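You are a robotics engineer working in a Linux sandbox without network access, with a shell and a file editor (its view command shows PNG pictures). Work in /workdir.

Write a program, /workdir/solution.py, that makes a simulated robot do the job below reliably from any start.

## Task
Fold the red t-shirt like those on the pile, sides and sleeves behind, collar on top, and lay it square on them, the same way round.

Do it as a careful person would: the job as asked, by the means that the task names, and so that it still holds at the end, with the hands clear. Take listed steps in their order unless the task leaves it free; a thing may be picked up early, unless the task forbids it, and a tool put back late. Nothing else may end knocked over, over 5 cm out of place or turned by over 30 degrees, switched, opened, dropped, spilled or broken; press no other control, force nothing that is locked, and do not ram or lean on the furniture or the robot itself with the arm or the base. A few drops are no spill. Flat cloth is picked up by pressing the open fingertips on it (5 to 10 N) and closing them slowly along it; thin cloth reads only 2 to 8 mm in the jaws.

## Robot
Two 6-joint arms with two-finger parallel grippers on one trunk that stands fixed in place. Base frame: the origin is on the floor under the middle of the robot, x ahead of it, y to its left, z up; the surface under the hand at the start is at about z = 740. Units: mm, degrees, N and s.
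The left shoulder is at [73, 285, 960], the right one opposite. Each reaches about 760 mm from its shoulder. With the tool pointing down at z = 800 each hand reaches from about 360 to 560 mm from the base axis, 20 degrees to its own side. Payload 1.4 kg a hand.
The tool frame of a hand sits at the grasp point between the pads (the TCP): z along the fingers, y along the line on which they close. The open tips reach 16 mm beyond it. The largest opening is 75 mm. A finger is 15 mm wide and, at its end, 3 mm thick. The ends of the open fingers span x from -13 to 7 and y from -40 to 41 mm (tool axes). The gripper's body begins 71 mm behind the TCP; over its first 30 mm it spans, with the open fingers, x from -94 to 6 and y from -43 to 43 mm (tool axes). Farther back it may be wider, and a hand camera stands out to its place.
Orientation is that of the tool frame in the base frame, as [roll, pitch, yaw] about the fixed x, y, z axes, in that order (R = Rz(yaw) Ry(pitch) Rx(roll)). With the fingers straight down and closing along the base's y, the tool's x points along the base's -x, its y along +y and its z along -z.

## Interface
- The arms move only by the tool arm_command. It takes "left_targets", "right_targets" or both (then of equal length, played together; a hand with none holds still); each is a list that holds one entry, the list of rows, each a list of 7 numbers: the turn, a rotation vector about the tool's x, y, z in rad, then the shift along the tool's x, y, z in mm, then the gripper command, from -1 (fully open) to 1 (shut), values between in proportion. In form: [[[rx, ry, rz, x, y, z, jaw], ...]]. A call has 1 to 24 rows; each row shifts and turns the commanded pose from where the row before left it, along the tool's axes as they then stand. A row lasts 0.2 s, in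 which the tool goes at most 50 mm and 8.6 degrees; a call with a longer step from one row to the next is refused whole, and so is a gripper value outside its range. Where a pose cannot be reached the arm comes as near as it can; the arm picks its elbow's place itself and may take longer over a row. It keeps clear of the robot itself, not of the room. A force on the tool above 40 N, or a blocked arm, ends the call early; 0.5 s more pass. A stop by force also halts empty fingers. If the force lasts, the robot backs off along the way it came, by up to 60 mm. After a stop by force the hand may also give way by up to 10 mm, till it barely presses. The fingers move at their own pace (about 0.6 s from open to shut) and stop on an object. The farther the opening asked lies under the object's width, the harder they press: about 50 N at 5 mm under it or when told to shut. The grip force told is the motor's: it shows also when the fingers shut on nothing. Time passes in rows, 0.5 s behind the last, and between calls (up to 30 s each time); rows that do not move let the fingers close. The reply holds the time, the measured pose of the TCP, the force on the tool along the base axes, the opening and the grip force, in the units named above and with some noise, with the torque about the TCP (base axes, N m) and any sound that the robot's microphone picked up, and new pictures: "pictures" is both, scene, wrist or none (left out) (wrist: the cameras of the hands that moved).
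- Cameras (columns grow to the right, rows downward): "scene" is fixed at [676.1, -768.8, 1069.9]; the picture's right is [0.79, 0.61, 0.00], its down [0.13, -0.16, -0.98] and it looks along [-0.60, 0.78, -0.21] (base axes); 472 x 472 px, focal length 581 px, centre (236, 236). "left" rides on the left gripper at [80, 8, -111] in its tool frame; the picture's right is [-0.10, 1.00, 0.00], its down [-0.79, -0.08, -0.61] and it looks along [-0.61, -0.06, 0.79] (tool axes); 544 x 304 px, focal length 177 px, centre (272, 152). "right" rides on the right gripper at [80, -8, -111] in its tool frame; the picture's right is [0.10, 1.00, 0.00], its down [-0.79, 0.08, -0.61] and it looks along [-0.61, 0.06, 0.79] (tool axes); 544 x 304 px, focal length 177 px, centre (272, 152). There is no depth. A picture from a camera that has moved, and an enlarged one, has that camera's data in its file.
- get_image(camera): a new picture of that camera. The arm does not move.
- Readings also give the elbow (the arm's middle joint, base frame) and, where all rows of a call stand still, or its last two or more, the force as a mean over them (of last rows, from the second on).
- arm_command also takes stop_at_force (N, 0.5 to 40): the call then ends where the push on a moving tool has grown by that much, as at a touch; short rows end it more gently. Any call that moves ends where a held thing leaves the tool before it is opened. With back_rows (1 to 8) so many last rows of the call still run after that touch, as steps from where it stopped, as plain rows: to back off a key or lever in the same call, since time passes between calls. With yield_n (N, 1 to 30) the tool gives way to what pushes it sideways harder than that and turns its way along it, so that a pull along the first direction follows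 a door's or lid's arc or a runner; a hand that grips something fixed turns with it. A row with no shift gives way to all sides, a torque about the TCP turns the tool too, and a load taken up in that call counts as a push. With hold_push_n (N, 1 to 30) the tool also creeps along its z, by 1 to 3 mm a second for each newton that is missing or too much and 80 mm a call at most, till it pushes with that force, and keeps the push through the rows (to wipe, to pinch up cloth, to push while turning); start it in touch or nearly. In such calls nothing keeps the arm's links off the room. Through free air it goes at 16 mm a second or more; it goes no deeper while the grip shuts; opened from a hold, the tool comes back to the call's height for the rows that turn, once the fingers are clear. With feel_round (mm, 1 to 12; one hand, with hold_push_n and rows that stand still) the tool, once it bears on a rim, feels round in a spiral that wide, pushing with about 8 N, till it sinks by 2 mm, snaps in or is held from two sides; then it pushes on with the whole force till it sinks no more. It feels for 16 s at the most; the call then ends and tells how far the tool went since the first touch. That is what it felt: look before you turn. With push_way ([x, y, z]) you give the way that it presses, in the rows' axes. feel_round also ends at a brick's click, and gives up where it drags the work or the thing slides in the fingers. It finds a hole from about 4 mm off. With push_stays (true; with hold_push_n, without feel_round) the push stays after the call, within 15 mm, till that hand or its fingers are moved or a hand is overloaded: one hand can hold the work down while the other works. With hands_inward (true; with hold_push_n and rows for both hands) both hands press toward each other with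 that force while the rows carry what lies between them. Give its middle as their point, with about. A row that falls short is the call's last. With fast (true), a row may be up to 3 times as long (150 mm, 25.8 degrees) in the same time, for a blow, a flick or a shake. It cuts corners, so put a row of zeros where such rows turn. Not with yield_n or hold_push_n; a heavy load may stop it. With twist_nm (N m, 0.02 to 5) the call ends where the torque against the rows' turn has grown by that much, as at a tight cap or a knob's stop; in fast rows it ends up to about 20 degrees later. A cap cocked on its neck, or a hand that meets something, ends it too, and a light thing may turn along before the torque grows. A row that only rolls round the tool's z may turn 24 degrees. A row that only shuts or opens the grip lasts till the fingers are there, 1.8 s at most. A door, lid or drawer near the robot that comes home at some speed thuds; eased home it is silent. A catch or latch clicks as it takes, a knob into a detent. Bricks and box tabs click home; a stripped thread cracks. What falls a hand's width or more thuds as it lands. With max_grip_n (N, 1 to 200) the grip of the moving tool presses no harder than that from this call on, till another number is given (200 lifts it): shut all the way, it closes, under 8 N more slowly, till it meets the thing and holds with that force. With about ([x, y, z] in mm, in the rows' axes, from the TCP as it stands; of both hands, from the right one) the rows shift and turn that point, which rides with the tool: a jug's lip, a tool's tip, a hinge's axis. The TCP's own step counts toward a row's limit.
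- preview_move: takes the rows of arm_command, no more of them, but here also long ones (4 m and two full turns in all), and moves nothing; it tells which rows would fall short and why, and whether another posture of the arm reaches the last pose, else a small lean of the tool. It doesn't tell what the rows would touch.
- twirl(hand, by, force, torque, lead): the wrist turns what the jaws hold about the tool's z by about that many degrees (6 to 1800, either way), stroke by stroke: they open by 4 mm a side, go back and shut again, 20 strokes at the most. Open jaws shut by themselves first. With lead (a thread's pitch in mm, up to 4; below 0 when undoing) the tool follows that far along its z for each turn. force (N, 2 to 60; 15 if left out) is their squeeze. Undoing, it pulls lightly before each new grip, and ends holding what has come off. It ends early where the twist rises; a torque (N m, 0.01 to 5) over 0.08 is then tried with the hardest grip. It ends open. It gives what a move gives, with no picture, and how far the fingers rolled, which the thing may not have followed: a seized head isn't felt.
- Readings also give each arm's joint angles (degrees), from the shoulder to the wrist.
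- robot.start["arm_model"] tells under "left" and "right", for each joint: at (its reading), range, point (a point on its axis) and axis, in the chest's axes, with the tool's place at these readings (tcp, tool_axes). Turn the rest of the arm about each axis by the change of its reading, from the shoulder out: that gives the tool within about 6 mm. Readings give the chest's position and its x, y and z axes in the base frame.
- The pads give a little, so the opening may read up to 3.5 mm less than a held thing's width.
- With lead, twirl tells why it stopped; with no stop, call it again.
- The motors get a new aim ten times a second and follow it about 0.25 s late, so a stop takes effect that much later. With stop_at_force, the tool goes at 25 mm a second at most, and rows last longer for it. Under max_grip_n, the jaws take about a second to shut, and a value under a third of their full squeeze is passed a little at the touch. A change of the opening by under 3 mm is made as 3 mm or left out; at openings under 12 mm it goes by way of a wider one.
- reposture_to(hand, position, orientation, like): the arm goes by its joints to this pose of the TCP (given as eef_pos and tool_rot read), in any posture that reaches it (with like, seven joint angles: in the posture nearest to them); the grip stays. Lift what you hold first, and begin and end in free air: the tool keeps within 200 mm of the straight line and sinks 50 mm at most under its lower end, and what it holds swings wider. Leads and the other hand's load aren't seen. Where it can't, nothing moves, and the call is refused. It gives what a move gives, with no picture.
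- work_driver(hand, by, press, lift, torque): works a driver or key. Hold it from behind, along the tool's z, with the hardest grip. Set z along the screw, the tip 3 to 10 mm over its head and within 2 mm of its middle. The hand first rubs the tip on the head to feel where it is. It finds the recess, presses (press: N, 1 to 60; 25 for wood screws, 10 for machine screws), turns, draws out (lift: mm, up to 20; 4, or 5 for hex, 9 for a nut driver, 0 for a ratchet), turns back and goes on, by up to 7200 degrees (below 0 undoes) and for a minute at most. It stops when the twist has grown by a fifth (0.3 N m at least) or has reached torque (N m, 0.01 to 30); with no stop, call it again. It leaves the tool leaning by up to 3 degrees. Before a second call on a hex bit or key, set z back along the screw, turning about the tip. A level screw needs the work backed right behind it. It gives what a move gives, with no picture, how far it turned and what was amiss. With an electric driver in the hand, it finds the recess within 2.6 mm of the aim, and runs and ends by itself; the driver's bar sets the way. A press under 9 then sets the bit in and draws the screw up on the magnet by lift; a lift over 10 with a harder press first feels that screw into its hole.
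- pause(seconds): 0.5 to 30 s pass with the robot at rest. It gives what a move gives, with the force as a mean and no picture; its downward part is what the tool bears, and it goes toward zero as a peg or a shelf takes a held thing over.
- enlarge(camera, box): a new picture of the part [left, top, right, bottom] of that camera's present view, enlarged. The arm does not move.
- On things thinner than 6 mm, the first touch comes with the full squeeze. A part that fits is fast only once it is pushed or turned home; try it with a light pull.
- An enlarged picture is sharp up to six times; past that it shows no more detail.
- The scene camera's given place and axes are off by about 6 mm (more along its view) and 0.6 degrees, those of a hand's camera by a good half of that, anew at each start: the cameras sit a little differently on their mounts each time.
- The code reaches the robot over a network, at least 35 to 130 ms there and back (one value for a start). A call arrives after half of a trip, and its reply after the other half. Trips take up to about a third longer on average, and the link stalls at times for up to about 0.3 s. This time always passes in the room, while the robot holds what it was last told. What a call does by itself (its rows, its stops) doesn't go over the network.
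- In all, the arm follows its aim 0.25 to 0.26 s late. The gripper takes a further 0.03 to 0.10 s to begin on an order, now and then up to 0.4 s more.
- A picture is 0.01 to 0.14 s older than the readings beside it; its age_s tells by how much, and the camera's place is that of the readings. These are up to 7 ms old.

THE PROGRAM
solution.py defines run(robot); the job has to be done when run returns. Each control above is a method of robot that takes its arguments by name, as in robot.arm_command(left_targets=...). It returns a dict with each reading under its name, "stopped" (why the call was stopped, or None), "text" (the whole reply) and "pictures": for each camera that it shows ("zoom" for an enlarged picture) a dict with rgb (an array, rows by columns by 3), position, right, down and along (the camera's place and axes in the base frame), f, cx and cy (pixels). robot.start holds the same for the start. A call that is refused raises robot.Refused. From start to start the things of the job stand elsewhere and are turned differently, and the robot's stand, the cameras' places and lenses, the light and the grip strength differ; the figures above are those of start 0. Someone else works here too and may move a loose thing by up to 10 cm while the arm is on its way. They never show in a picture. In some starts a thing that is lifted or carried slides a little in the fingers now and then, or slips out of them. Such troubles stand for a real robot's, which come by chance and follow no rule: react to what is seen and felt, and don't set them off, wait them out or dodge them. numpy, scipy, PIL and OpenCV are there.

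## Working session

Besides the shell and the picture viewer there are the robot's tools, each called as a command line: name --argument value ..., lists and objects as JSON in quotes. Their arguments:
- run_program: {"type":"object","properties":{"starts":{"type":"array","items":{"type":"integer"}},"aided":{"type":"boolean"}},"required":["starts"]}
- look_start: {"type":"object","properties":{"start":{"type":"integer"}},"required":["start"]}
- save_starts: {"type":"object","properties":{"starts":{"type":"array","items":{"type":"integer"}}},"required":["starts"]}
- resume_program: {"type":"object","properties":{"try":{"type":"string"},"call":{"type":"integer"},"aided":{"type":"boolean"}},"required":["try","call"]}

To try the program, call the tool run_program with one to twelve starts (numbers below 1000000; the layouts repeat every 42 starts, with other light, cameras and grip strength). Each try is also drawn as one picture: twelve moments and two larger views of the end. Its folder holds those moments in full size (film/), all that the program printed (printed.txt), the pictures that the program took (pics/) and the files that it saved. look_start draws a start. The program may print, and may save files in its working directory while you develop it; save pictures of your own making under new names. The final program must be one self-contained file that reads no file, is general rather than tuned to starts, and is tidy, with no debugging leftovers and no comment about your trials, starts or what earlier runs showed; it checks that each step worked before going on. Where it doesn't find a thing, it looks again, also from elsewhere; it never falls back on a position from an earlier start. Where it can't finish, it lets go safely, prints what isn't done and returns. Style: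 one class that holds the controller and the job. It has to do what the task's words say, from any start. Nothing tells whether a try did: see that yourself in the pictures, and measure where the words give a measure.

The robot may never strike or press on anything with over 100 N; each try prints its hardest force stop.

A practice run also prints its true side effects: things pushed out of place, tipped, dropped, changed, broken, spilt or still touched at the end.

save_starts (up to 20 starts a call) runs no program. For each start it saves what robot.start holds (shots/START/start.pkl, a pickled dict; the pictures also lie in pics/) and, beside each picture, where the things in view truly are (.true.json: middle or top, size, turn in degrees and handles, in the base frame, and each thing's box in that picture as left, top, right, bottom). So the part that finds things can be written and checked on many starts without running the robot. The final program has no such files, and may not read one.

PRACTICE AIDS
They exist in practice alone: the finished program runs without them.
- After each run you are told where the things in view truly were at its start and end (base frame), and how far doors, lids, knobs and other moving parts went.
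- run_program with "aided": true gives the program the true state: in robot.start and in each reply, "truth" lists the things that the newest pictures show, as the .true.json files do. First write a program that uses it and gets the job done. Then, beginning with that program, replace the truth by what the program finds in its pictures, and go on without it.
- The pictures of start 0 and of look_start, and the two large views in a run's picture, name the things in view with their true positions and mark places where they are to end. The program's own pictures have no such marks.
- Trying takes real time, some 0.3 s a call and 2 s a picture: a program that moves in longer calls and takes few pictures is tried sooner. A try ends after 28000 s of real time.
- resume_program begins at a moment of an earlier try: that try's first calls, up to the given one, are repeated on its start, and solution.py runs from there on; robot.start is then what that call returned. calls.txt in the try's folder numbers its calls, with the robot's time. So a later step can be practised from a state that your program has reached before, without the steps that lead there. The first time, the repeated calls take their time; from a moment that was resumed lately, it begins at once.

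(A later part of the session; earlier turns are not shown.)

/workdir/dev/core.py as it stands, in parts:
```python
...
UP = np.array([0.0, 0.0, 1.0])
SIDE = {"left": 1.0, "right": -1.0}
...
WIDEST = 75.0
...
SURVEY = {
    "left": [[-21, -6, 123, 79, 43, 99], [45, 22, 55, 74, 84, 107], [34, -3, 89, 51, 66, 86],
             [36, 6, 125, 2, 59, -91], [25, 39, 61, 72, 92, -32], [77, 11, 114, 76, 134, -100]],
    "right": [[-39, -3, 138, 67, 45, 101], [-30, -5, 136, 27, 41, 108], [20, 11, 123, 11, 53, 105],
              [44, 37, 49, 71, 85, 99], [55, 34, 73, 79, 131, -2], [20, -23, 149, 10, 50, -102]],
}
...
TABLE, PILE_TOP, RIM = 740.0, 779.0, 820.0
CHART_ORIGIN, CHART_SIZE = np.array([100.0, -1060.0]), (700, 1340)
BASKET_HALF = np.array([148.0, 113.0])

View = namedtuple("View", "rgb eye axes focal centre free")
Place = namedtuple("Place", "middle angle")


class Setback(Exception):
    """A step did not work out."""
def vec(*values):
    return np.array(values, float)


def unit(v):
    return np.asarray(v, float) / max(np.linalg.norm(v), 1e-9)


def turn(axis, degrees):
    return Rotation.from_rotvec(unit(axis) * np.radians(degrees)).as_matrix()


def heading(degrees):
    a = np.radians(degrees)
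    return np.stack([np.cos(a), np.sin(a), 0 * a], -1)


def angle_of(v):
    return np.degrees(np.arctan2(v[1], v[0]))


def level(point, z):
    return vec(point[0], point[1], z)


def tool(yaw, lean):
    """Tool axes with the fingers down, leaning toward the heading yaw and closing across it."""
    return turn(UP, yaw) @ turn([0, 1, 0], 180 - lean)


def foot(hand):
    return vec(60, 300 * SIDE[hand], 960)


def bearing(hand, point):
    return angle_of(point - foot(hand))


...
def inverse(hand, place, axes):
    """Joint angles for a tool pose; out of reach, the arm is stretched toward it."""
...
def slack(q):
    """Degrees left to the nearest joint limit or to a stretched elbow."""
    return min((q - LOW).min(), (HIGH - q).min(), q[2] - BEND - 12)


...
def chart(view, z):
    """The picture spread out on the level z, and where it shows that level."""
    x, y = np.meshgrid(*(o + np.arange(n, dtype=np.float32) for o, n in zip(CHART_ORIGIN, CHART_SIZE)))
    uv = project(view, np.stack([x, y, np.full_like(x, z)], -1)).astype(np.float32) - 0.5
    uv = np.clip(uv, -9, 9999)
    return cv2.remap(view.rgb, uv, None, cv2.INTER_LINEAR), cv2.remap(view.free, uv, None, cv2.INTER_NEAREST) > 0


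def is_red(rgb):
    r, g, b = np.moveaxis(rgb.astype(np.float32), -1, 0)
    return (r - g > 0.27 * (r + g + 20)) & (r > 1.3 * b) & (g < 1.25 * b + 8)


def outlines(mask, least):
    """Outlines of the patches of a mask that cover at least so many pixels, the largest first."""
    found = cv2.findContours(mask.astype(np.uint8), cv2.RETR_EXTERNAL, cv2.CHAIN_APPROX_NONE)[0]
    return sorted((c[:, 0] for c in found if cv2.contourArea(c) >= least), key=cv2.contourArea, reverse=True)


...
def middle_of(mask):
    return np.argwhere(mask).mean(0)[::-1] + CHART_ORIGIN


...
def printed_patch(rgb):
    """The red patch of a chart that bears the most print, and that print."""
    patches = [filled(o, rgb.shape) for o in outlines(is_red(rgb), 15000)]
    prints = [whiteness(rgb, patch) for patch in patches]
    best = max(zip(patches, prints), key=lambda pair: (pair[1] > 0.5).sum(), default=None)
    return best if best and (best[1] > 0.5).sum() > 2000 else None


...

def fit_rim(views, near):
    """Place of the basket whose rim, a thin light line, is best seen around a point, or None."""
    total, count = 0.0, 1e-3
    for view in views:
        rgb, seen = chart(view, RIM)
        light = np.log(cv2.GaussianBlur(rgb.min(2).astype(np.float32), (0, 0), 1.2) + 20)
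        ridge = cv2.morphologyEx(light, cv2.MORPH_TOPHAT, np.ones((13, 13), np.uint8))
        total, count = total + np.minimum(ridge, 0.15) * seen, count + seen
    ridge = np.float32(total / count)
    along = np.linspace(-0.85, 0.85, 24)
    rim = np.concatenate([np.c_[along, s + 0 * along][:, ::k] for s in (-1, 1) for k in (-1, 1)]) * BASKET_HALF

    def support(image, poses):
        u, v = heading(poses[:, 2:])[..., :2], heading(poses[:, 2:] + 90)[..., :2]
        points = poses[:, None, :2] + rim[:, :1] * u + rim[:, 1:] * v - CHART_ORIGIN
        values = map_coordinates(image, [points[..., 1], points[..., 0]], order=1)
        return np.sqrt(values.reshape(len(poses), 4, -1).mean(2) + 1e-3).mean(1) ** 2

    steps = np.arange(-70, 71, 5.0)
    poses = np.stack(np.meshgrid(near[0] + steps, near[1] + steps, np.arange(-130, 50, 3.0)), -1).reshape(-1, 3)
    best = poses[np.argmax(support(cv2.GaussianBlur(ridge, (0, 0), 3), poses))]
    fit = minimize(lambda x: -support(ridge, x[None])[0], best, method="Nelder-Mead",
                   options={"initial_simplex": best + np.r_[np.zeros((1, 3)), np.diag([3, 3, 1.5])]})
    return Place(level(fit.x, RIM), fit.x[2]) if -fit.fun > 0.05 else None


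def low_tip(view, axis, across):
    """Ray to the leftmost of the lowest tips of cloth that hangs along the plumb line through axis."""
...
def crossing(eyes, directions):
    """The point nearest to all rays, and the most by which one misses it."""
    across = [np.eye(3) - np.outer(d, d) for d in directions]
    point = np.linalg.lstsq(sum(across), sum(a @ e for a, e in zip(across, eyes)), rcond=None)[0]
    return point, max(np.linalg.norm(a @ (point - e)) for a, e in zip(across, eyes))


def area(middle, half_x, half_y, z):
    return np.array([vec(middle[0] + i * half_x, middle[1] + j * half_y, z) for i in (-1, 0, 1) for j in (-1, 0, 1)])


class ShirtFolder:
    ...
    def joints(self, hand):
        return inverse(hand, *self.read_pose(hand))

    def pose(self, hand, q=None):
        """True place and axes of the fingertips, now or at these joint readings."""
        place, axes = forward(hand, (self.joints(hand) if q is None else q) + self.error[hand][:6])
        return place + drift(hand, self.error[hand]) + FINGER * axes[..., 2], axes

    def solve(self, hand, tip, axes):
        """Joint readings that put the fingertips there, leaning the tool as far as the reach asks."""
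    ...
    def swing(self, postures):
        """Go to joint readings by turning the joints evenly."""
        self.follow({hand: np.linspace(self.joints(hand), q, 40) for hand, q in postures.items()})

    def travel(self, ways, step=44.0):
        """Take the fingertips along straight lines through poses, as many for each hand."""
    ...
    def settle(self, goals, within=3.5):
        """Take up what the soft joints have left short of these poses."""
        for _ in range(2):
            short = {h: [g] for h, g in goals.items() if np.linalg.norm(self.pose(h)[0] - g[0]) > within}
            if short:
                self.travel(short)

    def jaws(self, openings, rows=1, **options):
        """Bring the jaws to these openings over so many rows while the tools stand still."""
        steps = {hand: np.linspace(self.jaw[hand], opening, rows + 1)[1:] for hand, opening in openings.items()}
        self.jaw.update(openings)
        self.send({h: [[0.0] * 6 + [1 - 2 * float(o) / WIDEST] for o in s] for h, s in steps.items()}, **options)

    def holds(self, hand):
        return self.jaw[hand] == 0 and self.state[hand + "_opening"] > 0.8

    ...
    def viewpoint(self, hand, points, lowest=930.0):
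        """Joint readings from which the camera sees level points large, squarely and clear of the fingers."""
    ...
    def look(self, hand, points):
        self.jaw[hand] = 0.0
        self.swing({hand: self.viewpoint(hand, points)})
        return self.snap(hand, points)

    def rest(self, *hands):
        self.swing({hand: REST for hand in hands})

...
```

View /workdir/view/m.jpg

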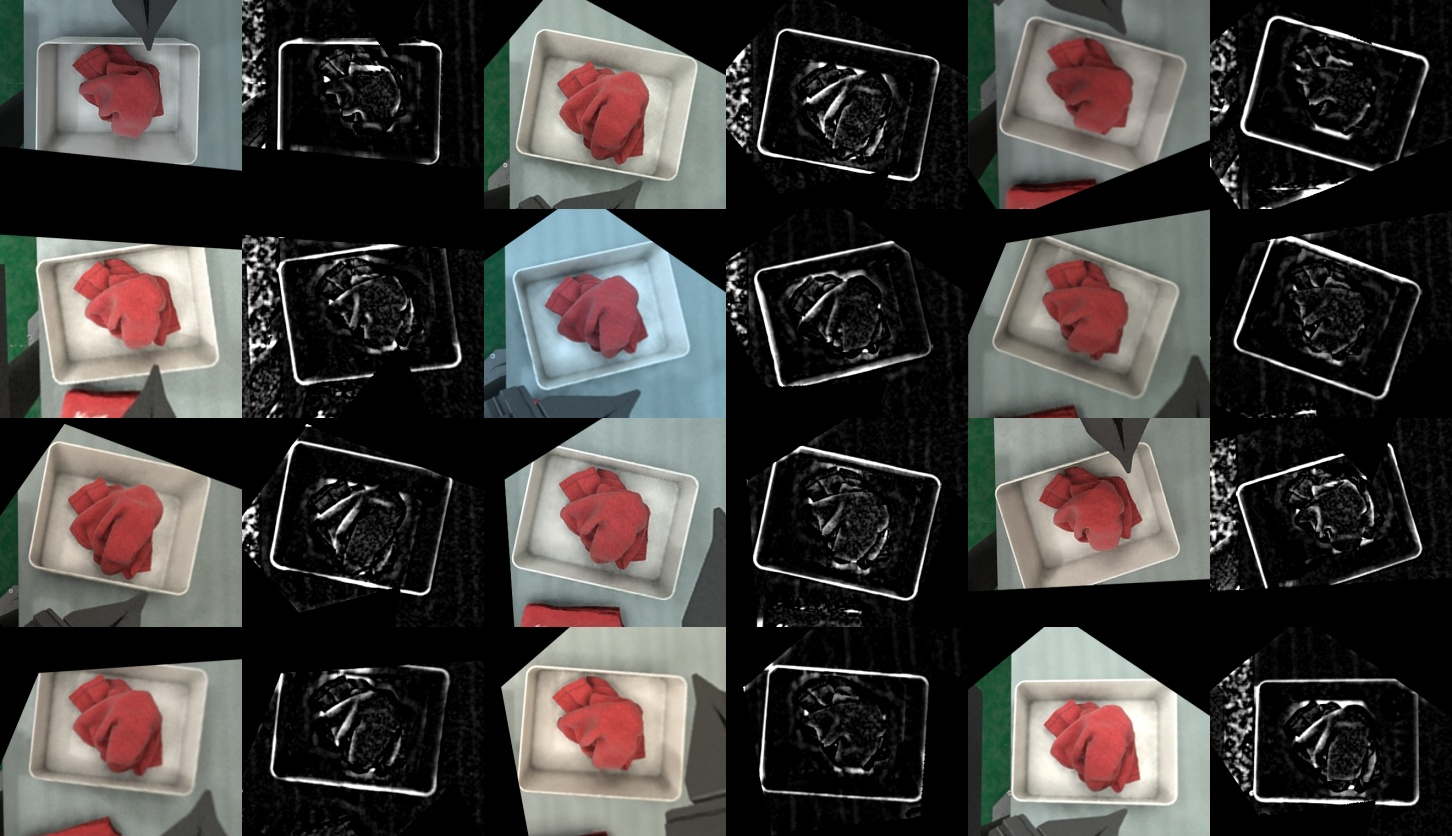

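```bash
cd /workdir; python3 - <<'E'
s=open('dev/core.py').read()
s=s.replace("""        light = np.log(cv2.GaussianBlur(rgb.min(2).astype(np.float32), (0, 0), 1.2) + 20)
        ridge = cv2.morphologyEx(light, cv2.MORPH_TOPHAT, np.ones((13, 13), np.uint8))
        total, count = total + np.minimum(ridge, 0.15) * seen, count + seen
""","""        light = cv2.GaussianBlur(rgb.min(2).astype(np.float32), (0, 0), 1.2)
        light = np.log(np.maximum(light, 0.5 * np.percentile(light[seen], 80)))
        ridge = cv2.morphologyEx(light, cv2.MORPH_TOPHAT, np.ones((13, 13), np.uint8))
        total, count = total + np.minimum(ridge, 0.15) * (seen & ~is_red(rgb)), count + seen
""")
s=s.replace("def fit_rim(views, near):","def fit_rim(views, near):").replace("""np.meshgrid(near[0] + steps, near[1] + steps, np.arange(-130, 50, 3.0))""","""np.meshgrid(near.middle[0] + steps, near.middle[1] + steps, near.angle + np.arange(-45, 46, 3))""").replace("np.arange(-70, 71, 5.0)","np.arange(-120, 121, 5.0)").replace("np.linspace(-0.85, 0.85, 24)","np.linspace(-0.85, 0.85, 12)")
s=s.replace("""View = namedtuple""","""Place = namedtuple("Place", "middle angle")
ASIDE = Place(np.array([325.0, -840.0, RIM]), -65.0)
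HANG = np.array([465.0, -200.0, 1380.0])
View = namedtuple""").replace('''free")
Place = namedtuple("Place", "middle angle")
''','''free")
''')
s+='''
    # ---- The pile and the basket ----

    def find_pile(self, near):
        """Place of the pile's top; its angle points to the collar."""
        for half in (150, 230):
            found = printed_patch(chart(self.look("left", area(near, half, half, PILE_TOP)), PILE_TOP)[0])
            if found:
                middle, size, angle = cv2.minAreaRect(outlines(found[0], 0)[0])
                if abs(min(size) - 190) < 25 and abs(max(size) - 235) < 25:
                    return Place(level(middle + CHART_ORIGIN, PILE_TOP), (angle + 45) % 90 - 45)
                near = middle_of(found[0])
        raise Setback("the pile is not to be seen")

    def find_basket(self, near):
        views = []
        for shift in (0, -90, 90):
            views.append(self.look("right", area(near.middle + vec(0, shift, 0), 150, 130, RIM - 30)))
            views[-1] = self.snap("right")
            basket = fit_rim(views, near)
            if basket:
                return basket
        raise Setback("the basket is not to be seen")

    def slide_basket(self, basket, goal):
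        """Take the basket by its left wall and slide it round the right arm's foot to the goal."""
        def grip_at(place):
            return level(place.middle + BASKET_HALF[1] * heading(place.angle + 90), RIM - 28), tool(place.angle, 30)

        base = level(foot("right"), RIM)
        ends = np.array([(np.linalg.norm(p.middle - base), bearing("right", p.middle), p.angle) for p in (basket, goal)])
        way = [grip_at(Place(base + r * heading(a), angle)) for r, a, angle in np.linspace(*ends, 7)[1:]]
        tip, axes = grip_at(basket)
        self.jaw["right"] = 44.0
        self.swing({"right": self.solve("right", tip + 120 * UP, axes)})
        self.travel({"right": [(tip + 45 * UP, axes)]})
        self.settle({"right": (tip + 45 * UP, axes)})
        self.travel({"right": [(tip, axes)]}, 25)
        self.jaws({"right": 0.0})
        if self.holds("right"):
            self.travel({"right": way})
        self.jaws({"right": 30.0})
        tip, axes = self.pose("right")
        self.travel({"right": [(tip + 50 * UP, axes), (tip - 50 * axes[:, 2] + 100 * UP, axes)]})

    # ---- Handling cloth ----

    def pinch(self, spots, opening=36.0, push=7.0, hover=70.0):
        """Press the open fingertips on cloth at these poses and shut them; tells whether all hold some."""
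        self.jaw.update({hand: opening for hand in spots})
        above = {hand: (tip + hover * UP, axes) for hand, (tip, axes) in spots.items()}
        if min(self.pose(hand)[0][2] for hand in spots) > TABLE + 130:
            self.swing({hand: self.solve(hand, *pose) for hand, pose in above.items()})
        else:
            self.travel({hand: [pose] for hand, pose in above.items()})
        near = {hand: (tip - 14 * axes[:, 2], axes) for hand, (tip, axes) in spots.items()}
        self.travel({hand: [pose] for hand, pose in near.items()})
        self.settle(near)
        self.shut_on(list(spots), push)
        return all(self.holds(hand) for hand in spots)

    def shut_on(self, hands, push):
        self.jaws({hand: 0.0 for hand in hands}, 4, hold_push_n=push)

    def upright(self, hand, tip, lean=0.0):
        """The reachable pose at tip whose tool leans nearest to so much away from the arm's foot."""
        return tip, self.pose(hand, self.solve(hand, tip, tool(bearing(hand, tip), lean)))[1]

    def hang_from_basket(self, basket):
        """Pinch the end of the heap that points to the arm and hold the shirt up by it."""
        view = self.look("right", area(basket.middle - 50 * heading(basket.angle), 90, 90, TABLE + 10))
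        along = heading(basket.angle)
        heaps = [o + CHART_ORIGIN for o in outlines(is_red(chart(view, TABLE + 8)[0]), 4000)]
        heaps = [o for o in heaps if np.linalg.norm(o.mean(0) - basket.middle[:2]) < 200]
        if not heaps:
            raise Setback("no shirt shows in the basket")
        end = level(heaps[0][np.argmin(heaps[0] @ along[:2])], TABLE + 6)
        spot = self.check_point(end, 2) + 17 * along - 8 * heading(basket.angle + 90)
        axes = self.pose("right", self.solve("right", spot + 10 * UP, tool(basket.angle, 0)))[1]
        return self.pinch({"right": (spot, axes)}, 45.0, hover=130)

    def check_point(self, point, corner):
        return point

    def hold_up(self):
        tip, axes = self.pose("right")
        top = level(tip + 0.2 * (HANG - tip), 1230)
        self.travel({"right": [(tip + 150 * UP, axes), self.upright("right", top, 65), (HANG, tool(15, 90))]})

    def watch_post(self):
        toward = bearing("left", HANG)
        self.jaw["left"] = WIDEST
        self.swing({"left": self.solve("left", level(HANG, 1030) - 175 * heading(toward), tool(toward, 65))})

    def catch_low_tip(self):
        """Take a low tip of the hanging shirt with the left hand."""
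        axis = self.pose("right")[0]
        across = heading(bearing("left", axis) + 90)
        first = self.snap("left")
        ray = low_tip(first, axis, across)
        if ray is None:
            return False
        tip = first.eye + ray * ((axis - first.eye) @ np.cross(across, UP)) / (ray @ np.cross(across, UP))
        axes = tool(bearing("left", tip), 90)
        self.travel({"left": [(tip - 115 * axes[:, 2], axes)]})
        second = self.snap("left")
        other = low_tip(second, axis, across)
        if other is not None:
            point, miss = crossing([first.eye, second.eye], [ray, other])
            if miss < 10 and np.linalg.norm(point - tip) < 110:
                tip = point
        tip = self.check_point(tip, 3)
        axes = tool(bearing("left", tip), 90)
        self.jaw["left"] = 60.0
        self.travel({"left": [(tip - 30 * axes[:, 2] - 20 * UP, axes), (tip + 18 * axes[:, 2] + 14 * UP, axes)]})
        self.jaws({"left": 0.0})
        return self.holds("left")

    def carry(self, stations, step=44.0):
        """Move both hands, side by side, through stations: (middle, heading, span, lean)."""
        self.travel({hand: [self.upright(hand, middle + SIDE[hand] * span / 2 * heading(angle + 90), lean)
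                            for middle, angle, span, lean in stations] for hand in SIDE}, step)

    def let_go(self, shifts, opening=32.0):
        """Open the jaws and draw them up and away from the cloth."""
        self.jaws({hand: opening for hand in shifts})
        poses = {hand: self.pose(hand) for hand in shifts}
        self.travel({hand: [(tip + shifts[hand] + 12 * UP, axes), (tip + 1.5 * shifts[hand] + 75 * UP, axes)]
                     for hand, (tip, axes) in poses.items()}, 25)
'''
open('dev/core.py','w').write(s)
E
cat > dev/lab.py <<'E'
"""logging, pictures and truth around the core class"""
import os,pickle,time,contextlib,traceback
from core import *
np.set_printoptions(precision=1,suppress=True,linewidth=220)
class Lab(ShirtFolder):
    def __init__(s,robot):
        super().__init__(robot); s.n=0; s.np=0; s.tag='cal'; s.t0=time.time(); s.trace=open('trace.txt','w'); s.off=np.zeros(3); s.things={}
        s.no=int(os.getcwd().split('start')[-1].split('_')[0]); s.dry=os.getcwd().startswith('/tmp'); s.note_truth()
    def note_truth(s):
        for t in s.state.get('truth',[]):
            k={'red t-shirt':'shirt','shirt basket':'basket'}.get(t['name'],'pile' if t['centre'][2]>760 else 'low'); s.things[k]=t
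    def call(s,name,**a):
        r=super().call(name,**a); s.n+=1; s.note_truth(); st=s.state; T=s.things.get('shirt',{})
        print(s.n,name[:3],s.tag,'%.1f %.0f'%(st['time'],time.time()-s.t0),*[x for h in SIDE for x in(h[0].upper(),s.pose(h)[0].round().astype(int).tolist(),st[h+'_contact_force'],st[h+'_opening'],st[h+'_grip_force'])],'|',T.get('own_corners'),T.get('neck'),T.get('lies_open'),r.get('stopped') or '',file=s.trace,flush=True)
        if r.get('stopped'): print('  stopped',s.tag,r['stopped'][:110])
        return r
    def snap(s,hand,points=None):
        v=super().snap(hand,points); s.np+=1
        if not s.dry:
            n=f'{s.np:02d}_{s.tag}'; cv2.imwrite(n+'.png',v.rgb[...,::-1])
            pickle.dump(dict(view=v._asdict(),things=dict(s.things),off=s.off,hand=hand,pose={h:s.pose(h) for h in SIDE},q=s.joints(hand),error=s.error,jaw=dict(s.jaw)),open(n+'.pkl','wb'))
        return v
    def say(s,*a): print('%.0f'%s.state['time'],s.tag,*a,flush=True)
    def corners(s): T=s.things['shirt']; return np.array(T['own_corners']+[T['neck']])+s.off
    def align(s,mark):
        P=s.things['pile']; s.off=level(mark-(np.array(P['centre'])-52*heading(P['yaw']+90)),0); s.say('off',s.off,'rms %.2f'%s.fit.fun[:-31].std(),len(s.fit.fun[:-31])//10,s.error['left'][:9],s.error['right'][:9])
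    def check_point(s,p,i):
        if 'shirt' not in s.things: return p
        c=s.corners()[i]; s.say('corner',i,'error',p-c)
        return p if np.linalg.norm(p-c)<28 else c
    def shut_on(s,hands,push):
        s.say('before',*[s.pose(h)[0] for h in hands]); super().shut_on(hands,push)
        s.say('pinch',*[x for h in hands for x in(s.pose(h)[0],s.state[h+'_contact_force'][2],s.state[h+'_opening'],s.state[h+'_grip_force'])])
def quiet(cls):
    def run(robot):
        with open('log.txt','w',buffering=1) as o, contextlib.redirect_stdout(o):
            try: cls(robot).job()
            except Exception: traceback.print_exc(file=o)
    return run
E
cat > solution.py <<'E'
import sys; sys.path.insert(0,'/workdir/dev')
from lab import *
class Exp(Lab):
    def top(s,tag):
        s.tag=tag; s.look('right',area((415,s.yc),205,215,TABLE)); T=s.things['shirt']; s.say('open',T['lies_open'],s.corners().round().astype(int).tolist())
    def reach_x(s,y,z):
        x=700
        while True:
            try: s.upright('left',vec(x,y,z),80); return x
            except Setback: x-=5
    def lay(s,span,hang,x0,x1,y0):
        ang=np.degrees(np.arctan2(y0-s.yc,x0-x1)); P=lambda f,z: vec(x0+f*(x1-x0),y0+f*(s.yc-y0),TABLE+z)
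        s.say('lay',x0,x1,y0,ang)
        s.carry([(P(0,hang+90),ang,span,80),(P(0,hang-10),ang,span,70),(P(.47,hang*.45),ang,span,45),(P(.87,38),ang,span,20),(P(1,20),ang,span,15)])
    def fold(s,g,m,R0,R1,op,tag):
        s.tag=tag; g=level(g,TABLE+3); m=level(m,TABLE+3); R0=s.pose('right',s.solve('right',g+10*UP,R0))[1]
        ok=s.pinch({'right':(g,R0)},op,hover=60); d=np.linalg.norm(m-g)/2
        Rs=Slerp([0,1],Rotation.from_matrix([R0,R1@R0]))
        ws=[(g+(m-g)*(1-np.cos(np.pi*t))/2+UP*(d*0.75*np.sin(np.pi*t)+14*t),Rs(t).as_matrix()) for t in (.25,.5,.75,1)]
        s.travel({'right':ws},35); s.say('placed',s.pose('right')[0]-m); s.snap('left'); s.let_go({'right':8*unit(m-g)},28); s.snap('left')
    def job(s):
        k=s.no%12
        mark=s.calibrate(); s.align(mark)
        s.tag='pile'; pile=s.find_pile(mark+vec(50,0,0)); P=s.things['pile']; s.say(pile.middle-P['centre']-s.off,pile.angle-P['yaw']-90); s.rest('left')
        s.tag='basket'; home=s.find_basket(Place(vec(420,-310,RIM),0)); B=s.things['basket']; s.say(home.middle-B['centre']-s.off,(home.angle-B['yaw']+90)%180-90)
        s.slide_basket(home,ASIDE)
        s.tag='aside'; basket=s.find_basket(ASIDE); B=s.things['basket']; s.say(B['centre'],B['yaw'],basket.middle-B['centre']-s.off,(basket.angle-B['yaw']+90)%180-90)
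        s.tag='heap'; s.watch_post()
        for i in range(2):
            if s.hang_from_basket(basket): break
            s.let_go({'right':vec(0,0,40)})
        s.hold_up(); s.tag='hang'
        for i in range(2):
            if s.catch_low_tip(): break
            s.watch_post()
        else: return
        span=np.linalg.norm(s.pose('left')[0]-s.pose('right')[0])+8; s.say('span',span,s.state['left_opening'])
        s.yc=yc=max(pile.middle[1]-335,-385); far=k>=8; s.tag='lay1'
        s.carry([(vec(450,yc+60,1220),0,span,80)])
        if far: s.lay(span,290,min(s.reach_x(yc+25+span/2,1120),645),340,yc+25)
        else: s.lay(span,290,560,262,yc+10)
        s.let_go({h:vec(0,8*SIDE[h],0) for h in SIDE},40)
        watch=s.viewpoint('left',area((400,yc),190,170,TABLE),1000); watch=s.solve('left',vec(400,0,1000),tool(-70,20))
        s.jaw['left']=0; s.swing({'left':watch}); s.top('flop')
        C=s.corners(); v=unit(level(C[3]-C[2],0)); u=np.cross(v,UP)
        t=[100,100,100,100,168,168,168,135,100,100,168,168][k]; push=[7,7,2,2,7,7,7,7,3,3,7,7][k]; op=24 if push<7 else 34
        inset=np.interp(t,[56,137,222],[0,33,110])+8
        G={h:level(C[4]+SIDE[h]*t*v+(6-inset)*u,TABLE+(6 if t<150 else 3)) for h in SIDE}; s.tag='shoulder'
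        if far:
            line=C[4]@u-128
            for h in SIDE:
                g=G[h]; m=g-2*(g@u-line)*u-15*u; m[0]=max(m[0],212)
                s.fold(g,m,tool(angle_of(u)+(90 if h=='left' else -90),0),np.eye(3),op,'unflop')
        else:
            spots={'left':s.upright('left',G['left']+10*UP),'right':(G['right'],tool(angle_of(u)-80,0))}; spots['left']=(G['left'],spots['left'][1])
            s.pinch(spots,op,push); span=np.linalg.norm(s.pose('left')[0]-s.pose('right')[0])+4; mid=(G['left']+G['right'])/2; hang=425-inset-10
            s.carry([(level(mid,TABLE+170),0,span,25),(vec(450,yc+30,TABLE+hang+70),0,span,70)]); s.tag='held'; s.snap('left'); s.snap('right'); s.say(s.corners().round().tolist())
            y0=yc+45; x0=min(s.reach_x(y0+span/2,TABLE+hang+90),660)-12
            s.lay(span,hang,x0,max(x0-hang-15,212),y0); s.let_go({h:vec(-8,0,0) for h in SIDE})
            s.jaw['left']=0; s.swing({'left':watch})
        s.top('flat')
        if s.things['shirt']['lies_open']<0.68: return
        C=s.corners(); hm=level((C[0]+C[1])/2,0); N=level(C[4],0); u=unit(hm-N); v=np.cross(UP,u); ua=angle_of(u); L=(hm-N)@u; s.say('length',L,'axis',ua); O=hm-415*u
        HW=88 if k%2 else 80; roll=30 if k%4<2 else 0
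        for sg,ih,isl in ((1,0,3),(-1,1,2)):
            def sleeve():
                c=s.corners()[isl]; g=c+8*u-sg*14*v; m=O+122*u+sg*(2*HW-205)*v
                s.fold(g,m,tool(ua,0),turn(u,-sg*roll),40,f'sleeve{isl}')
            def hem():
                c=s.corners()[ih]; g=c-22*u-sg*8*v; m=g+sg*(2*HW-140-sg*(g-O)@v)*v
                s.fold(g,m,tool(ua,0),turn(u,-sg*roll),34,f'hem{ih}')
            for f in ((sleeve,hem) if k%3 else (hem,sleeve)): f()
            s.top(f'side{ih}')
        N=level(s.corners()[4],0); w=HW-18
        G={h:level(N+16*u+SIDE[h]*w*v,TABLE+8) for h in SIDE}
        for h in SIDE: G[h]=G[h]+u*max(0,212-G[h][0])
        s.tag='lift'; Rr=tool(ua,0) if k%2 else tool(ua+70,22)
        s.pinch({'left':(G['left'],s.upright('left',G['left']+10*UP,25)[1]),'right':(G['right'],Rr)},36)
        span=np.linalg.norm(s.pose('left')[0]-s.pose('right')[0]); mid=(G['left']+G['right'])/2; hang=(hm-level(mid,0))@u-8; inset=(mid-N)@u+6; s.say('hang',hang,'inset',inset,'span',span)
        pu=heading(pile.angle); A=pile.angle; at=lambda a,z,lean: (pile.middle+a*pu+z*UP,A,span,lean)
        end=114-inset; flap=hang-(end+106)-20
        s.carry([(mid+70*u+170*UP,ua,span,32),(mid+190*u+(hang+70)*UP,ua,span,60),at(-106+flap,hang+50,60)]); s.tag='over'; s.snap('left'); s.snap('right'); s.say(s.corners().round().tolist())
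        s.carry([at(-106+flap,hang-5,60),at(-125,hang-flap-5,40),at(-80,hang-flap-45,35),at(end-25,45,32),at(end,22,32)],35); s.say('set',s.pose('left')[0],s.pose('right')[0])
        s.let_go({h:8*pu for h in SIDE},30); s.tag='end'; s.rest('right'); s.look('left',area(pile.middle,160,150,790)); s.say(s.things['shirt'],s.things['pile'])
run=quiet(Exp)
E
cat > dev/dry.py <<'E'
"""kinematic dry run of solution.Exp: checks rows, reach and clearances"""
import sys,os,json,pickle; sys.path[:0]=['/workdir/dev','/workdir']
import solution,core
from core import *
def spheres(p,R):
    L=[(0,0,0,10),(0,0,-35,25),(-15,20,-86,24),(-15,-20,-86,24),(-72,20,-86,24),(-72,-20,-86,24),(80,0,-111,22),(-44,0,-140,40)]
    L=np.array(L,float); return p+L[:,:3]@R.T,L[:,3]
class Fake:
    class Refused(Exception): pass
    def __init__(s,n):
        s.start=pickle.load(open(f'/workdir/shots/{n%42}/start.pkl','rb')); T={}
        for c in ['left','right']:
            for t in json.load(open(f'/workdir/shots/{n%42}/pics/000_{c}.true.json'))['things']: T[(t['name'],tuple(t['centre']))]=t
        s.start['truth']=list(T.values()); s.st=dict(s.start); s.job=None
    def P(s,h): return np.array(s.st[h+'_eef_pos'],float),Rotation.from_euler('xyz',s.st[h+'_tool_rot'],degrees=True).as_matrix()
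    def arm_command(s,left_targets=None,right_targets=None,**kw):
        T={h:t[0] for h,t in(('left',left_targets),('right',right_targets)) if t}; n=len(next(iter(T.values()))); assert n<=24 and all(len(t)==n for t in T.values())
        P={h:s.P(h) for h in SIDE}; bad={}
        def flag(k,v):
            if v<0: bad[k]=min(bad.get(k,0),round(v))
        pile=s.job.things['pile']
        for i in range(n):
            for h,t in T.items():
                r=np.array(t[i]); assert np.linalg.norm(r[3:6])<=50 and np.degrees(np.linalg.norm(r[:3]))<=8.6 and abs(r[6])<=1,r
                p,R=P[h]; P[h]=p,R=(p+R@r[3:6],R@Rotation.from_rotvec(r[:3]).as_matrix()); flag(h+' limit',slack(inverse(h,p,R))+.5)
                c,rad=spheres(p,R); flag(h+' table',min((c[:,2]-rad-740)[c[:,0]>180],default=1)); flag(h+' body',min((c[:,0]-rad-95)[(abs(c[:,1])<400)&(c[:,2]<960)&(c[:,2]>760)],default=1))
                d=(c-pile['centre'])@turn(UP,pile['yaw']); flag(h+' pile',(np.linalg.norm(np.maximum(np.c_[abs(d[:,:2])-[95,115],c[:,2]-782],0),axis=1)-rad).min())
            (a,ra),(b,rb)=spheres(*P['left']),spheres(*P['right']); flag('hands',(np.linalg.norm(a[:,None]-b,axis=2)-ra[:,None]-rb).min()-8)
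        if bad: print('FAKE',s.job.tag,bad)
        for h,t in T.items():
            p,R=P[h]
            if kw.get('hold_push_n'): p=p+12*R[:,2]
            s.st[h+'_eef_pos']=p.round(1).tolist(); s.st[h+'_tool_rot']=Rotation.from_matrix(R).as_euler('xyz',degrees=True).round(3).tolist(); s.st[h+'_opening']=max(4,(1-t[-1][6])*37.5)
        s.st['time']+=0.2*n+0.6; return dict(s.st,stopped=None)
    def pause(s,seconds): s.st['time']+=seconds; return dict(s.st,stopped=None)
E
cat > /tmp/f.py <<'E'
import sys; sys.path.insert(0,'/workdir/dev')
from dry import *
class D(solution.Exp):
    def snap(s,h,points=None):
        T=s.things['shirt']; y=getattr(s,'yc',0)
        if s.tag=='flop':
            d=80*(s.no%12>=8); T['own_corners']=[[530+d,y+150,742],[530+d,y-150,742],[260+d,y-215,742],[260+d,y+215,742]]; T['neck']=[365+d,y,746]
        if s.tag=='flat': T['own_corners']=[[615,y+150,742],[615,y-150,742],[305,y-215,742],[305,y+215,742]]; T['neck']=[200,y,746]; T['lies_open']=.9
        return None
    def fit_errors(s,x): return np.array(s.things['pile']['centre'])-[52,0,0]
    def calibrate(s):
        s.jaw={h:0. for h in SIDE}; s.rest(*SIDE)
        for h in SIDE:
            for q in SURVEY[h]: s.swing({h:q})
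            s.rest(h)
        return s.fit_errors(0)
    def align(s,m): pass
    def find_pile(s,n): s.look('left',area(n,150,150,780)); P=s.things['pile']; return Place(level(P['centre'],PILE_TOP),P['yaw']+90)
    def find_basket(s,n):
        s.look('right',area(n.middle,150,130,790)); B=s.things['basket']; return ASIDE if n is ASIDE else Place(level(B['centre'],RIM),(B['yaw']+90)%180-90)
    def hang_from_basket(s,b):
        s.look("right", area(b.middle - 50 * heading(b.angle), 90, 90, TABLE + 10))
        p=level(b.middle-72*heading(b.angle)-61*heading(b.angle+90),746); return s.pinch({'right':(p,s.pose("right", s.solve("right", p + 10 * UP, tool(b.angle, 0)))[1])},45,hover=130)
    def catch_low_tip(s):
        t=vec(500,-155,975); a=tool(bearing('left',t),90); s.travel({'left':[(t-115*a[:,2],a)]}); s.travel({'left':[(t+18*a[:,2]+14*UP,a)]}); s.jaws({'left':0}); return True
import traceback
for n in map(int,sys.argv[1:]):
    os.makedirs(f'/tmp/fk/start{n}',exist_ok=True); os.chdir(f'/tmp/fk/start{n}'); f=Fake(n); j=f.job=D(f); print('=====',n,j.things['pile']['centre'])
    try: j.job()
    except Exception: print('Error',j.tag,traceback.format_exc()[-420:])
    print('===== t',f.st['time'])
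E
python3 -W ignore /tmp/f.py 72 73 76 80 83 63 | grep -E -A3 "=====|FAKE|Error" | grep -vE "^[0-9]+ (pile|basket|aside|heap|hang|flop|shoulder|sleeve|hem|side|unflop|flat|end|over|lift)|^--" | cut -c1-200
```

```text
===== 72 [362.0, -36.0, 771.0]
Error lift ^^^^^^^^^^^^^^^^^^^^^^^^^^^^^^^^^^^^^^^^^^^^^^^^^^^^^^^^^^^^^^^^^^
  File "/workdir/dev/core.py", line 496, in pinch
    self.swing({hand: self.solve(hand, *pose) for hand, pose in above.items()})
                      ~~~~~~~~~~^^^^^^^^^^^^^
===== t 184.60000000000008
===== 73 [354.0, -16.0, 771.0]
===== t 209.80000000000013
===== 76 [358.0, -9.0, 771.0]
FAKE lift {'right body': -40}
===== t 212.0000000000001
===== 80 [347.0, -21.0, 771.0]
===== t 227.00000000000014
===== 83 [350.0, 4.0, 771.0]
===== t 217.00000000000017
===== 63 [364.0, -70.0, 771.0]
FAKE lay1 {'left pile': -3}
FAKE lay1 {'left pile': -3}
===== t 209.40000000000018
```

```bash
cd /workdir; ls; wc -l dev/*.py solution.py
```

```text
dev
pics
runs
shots
solution.py
start0
tools
view
  217 dev/base.py
  572 dev/core.py
   35 dev/dry.py
   30 dev/fake.py
   39 dev/lab.py
   85 solution.py
  978 total
```

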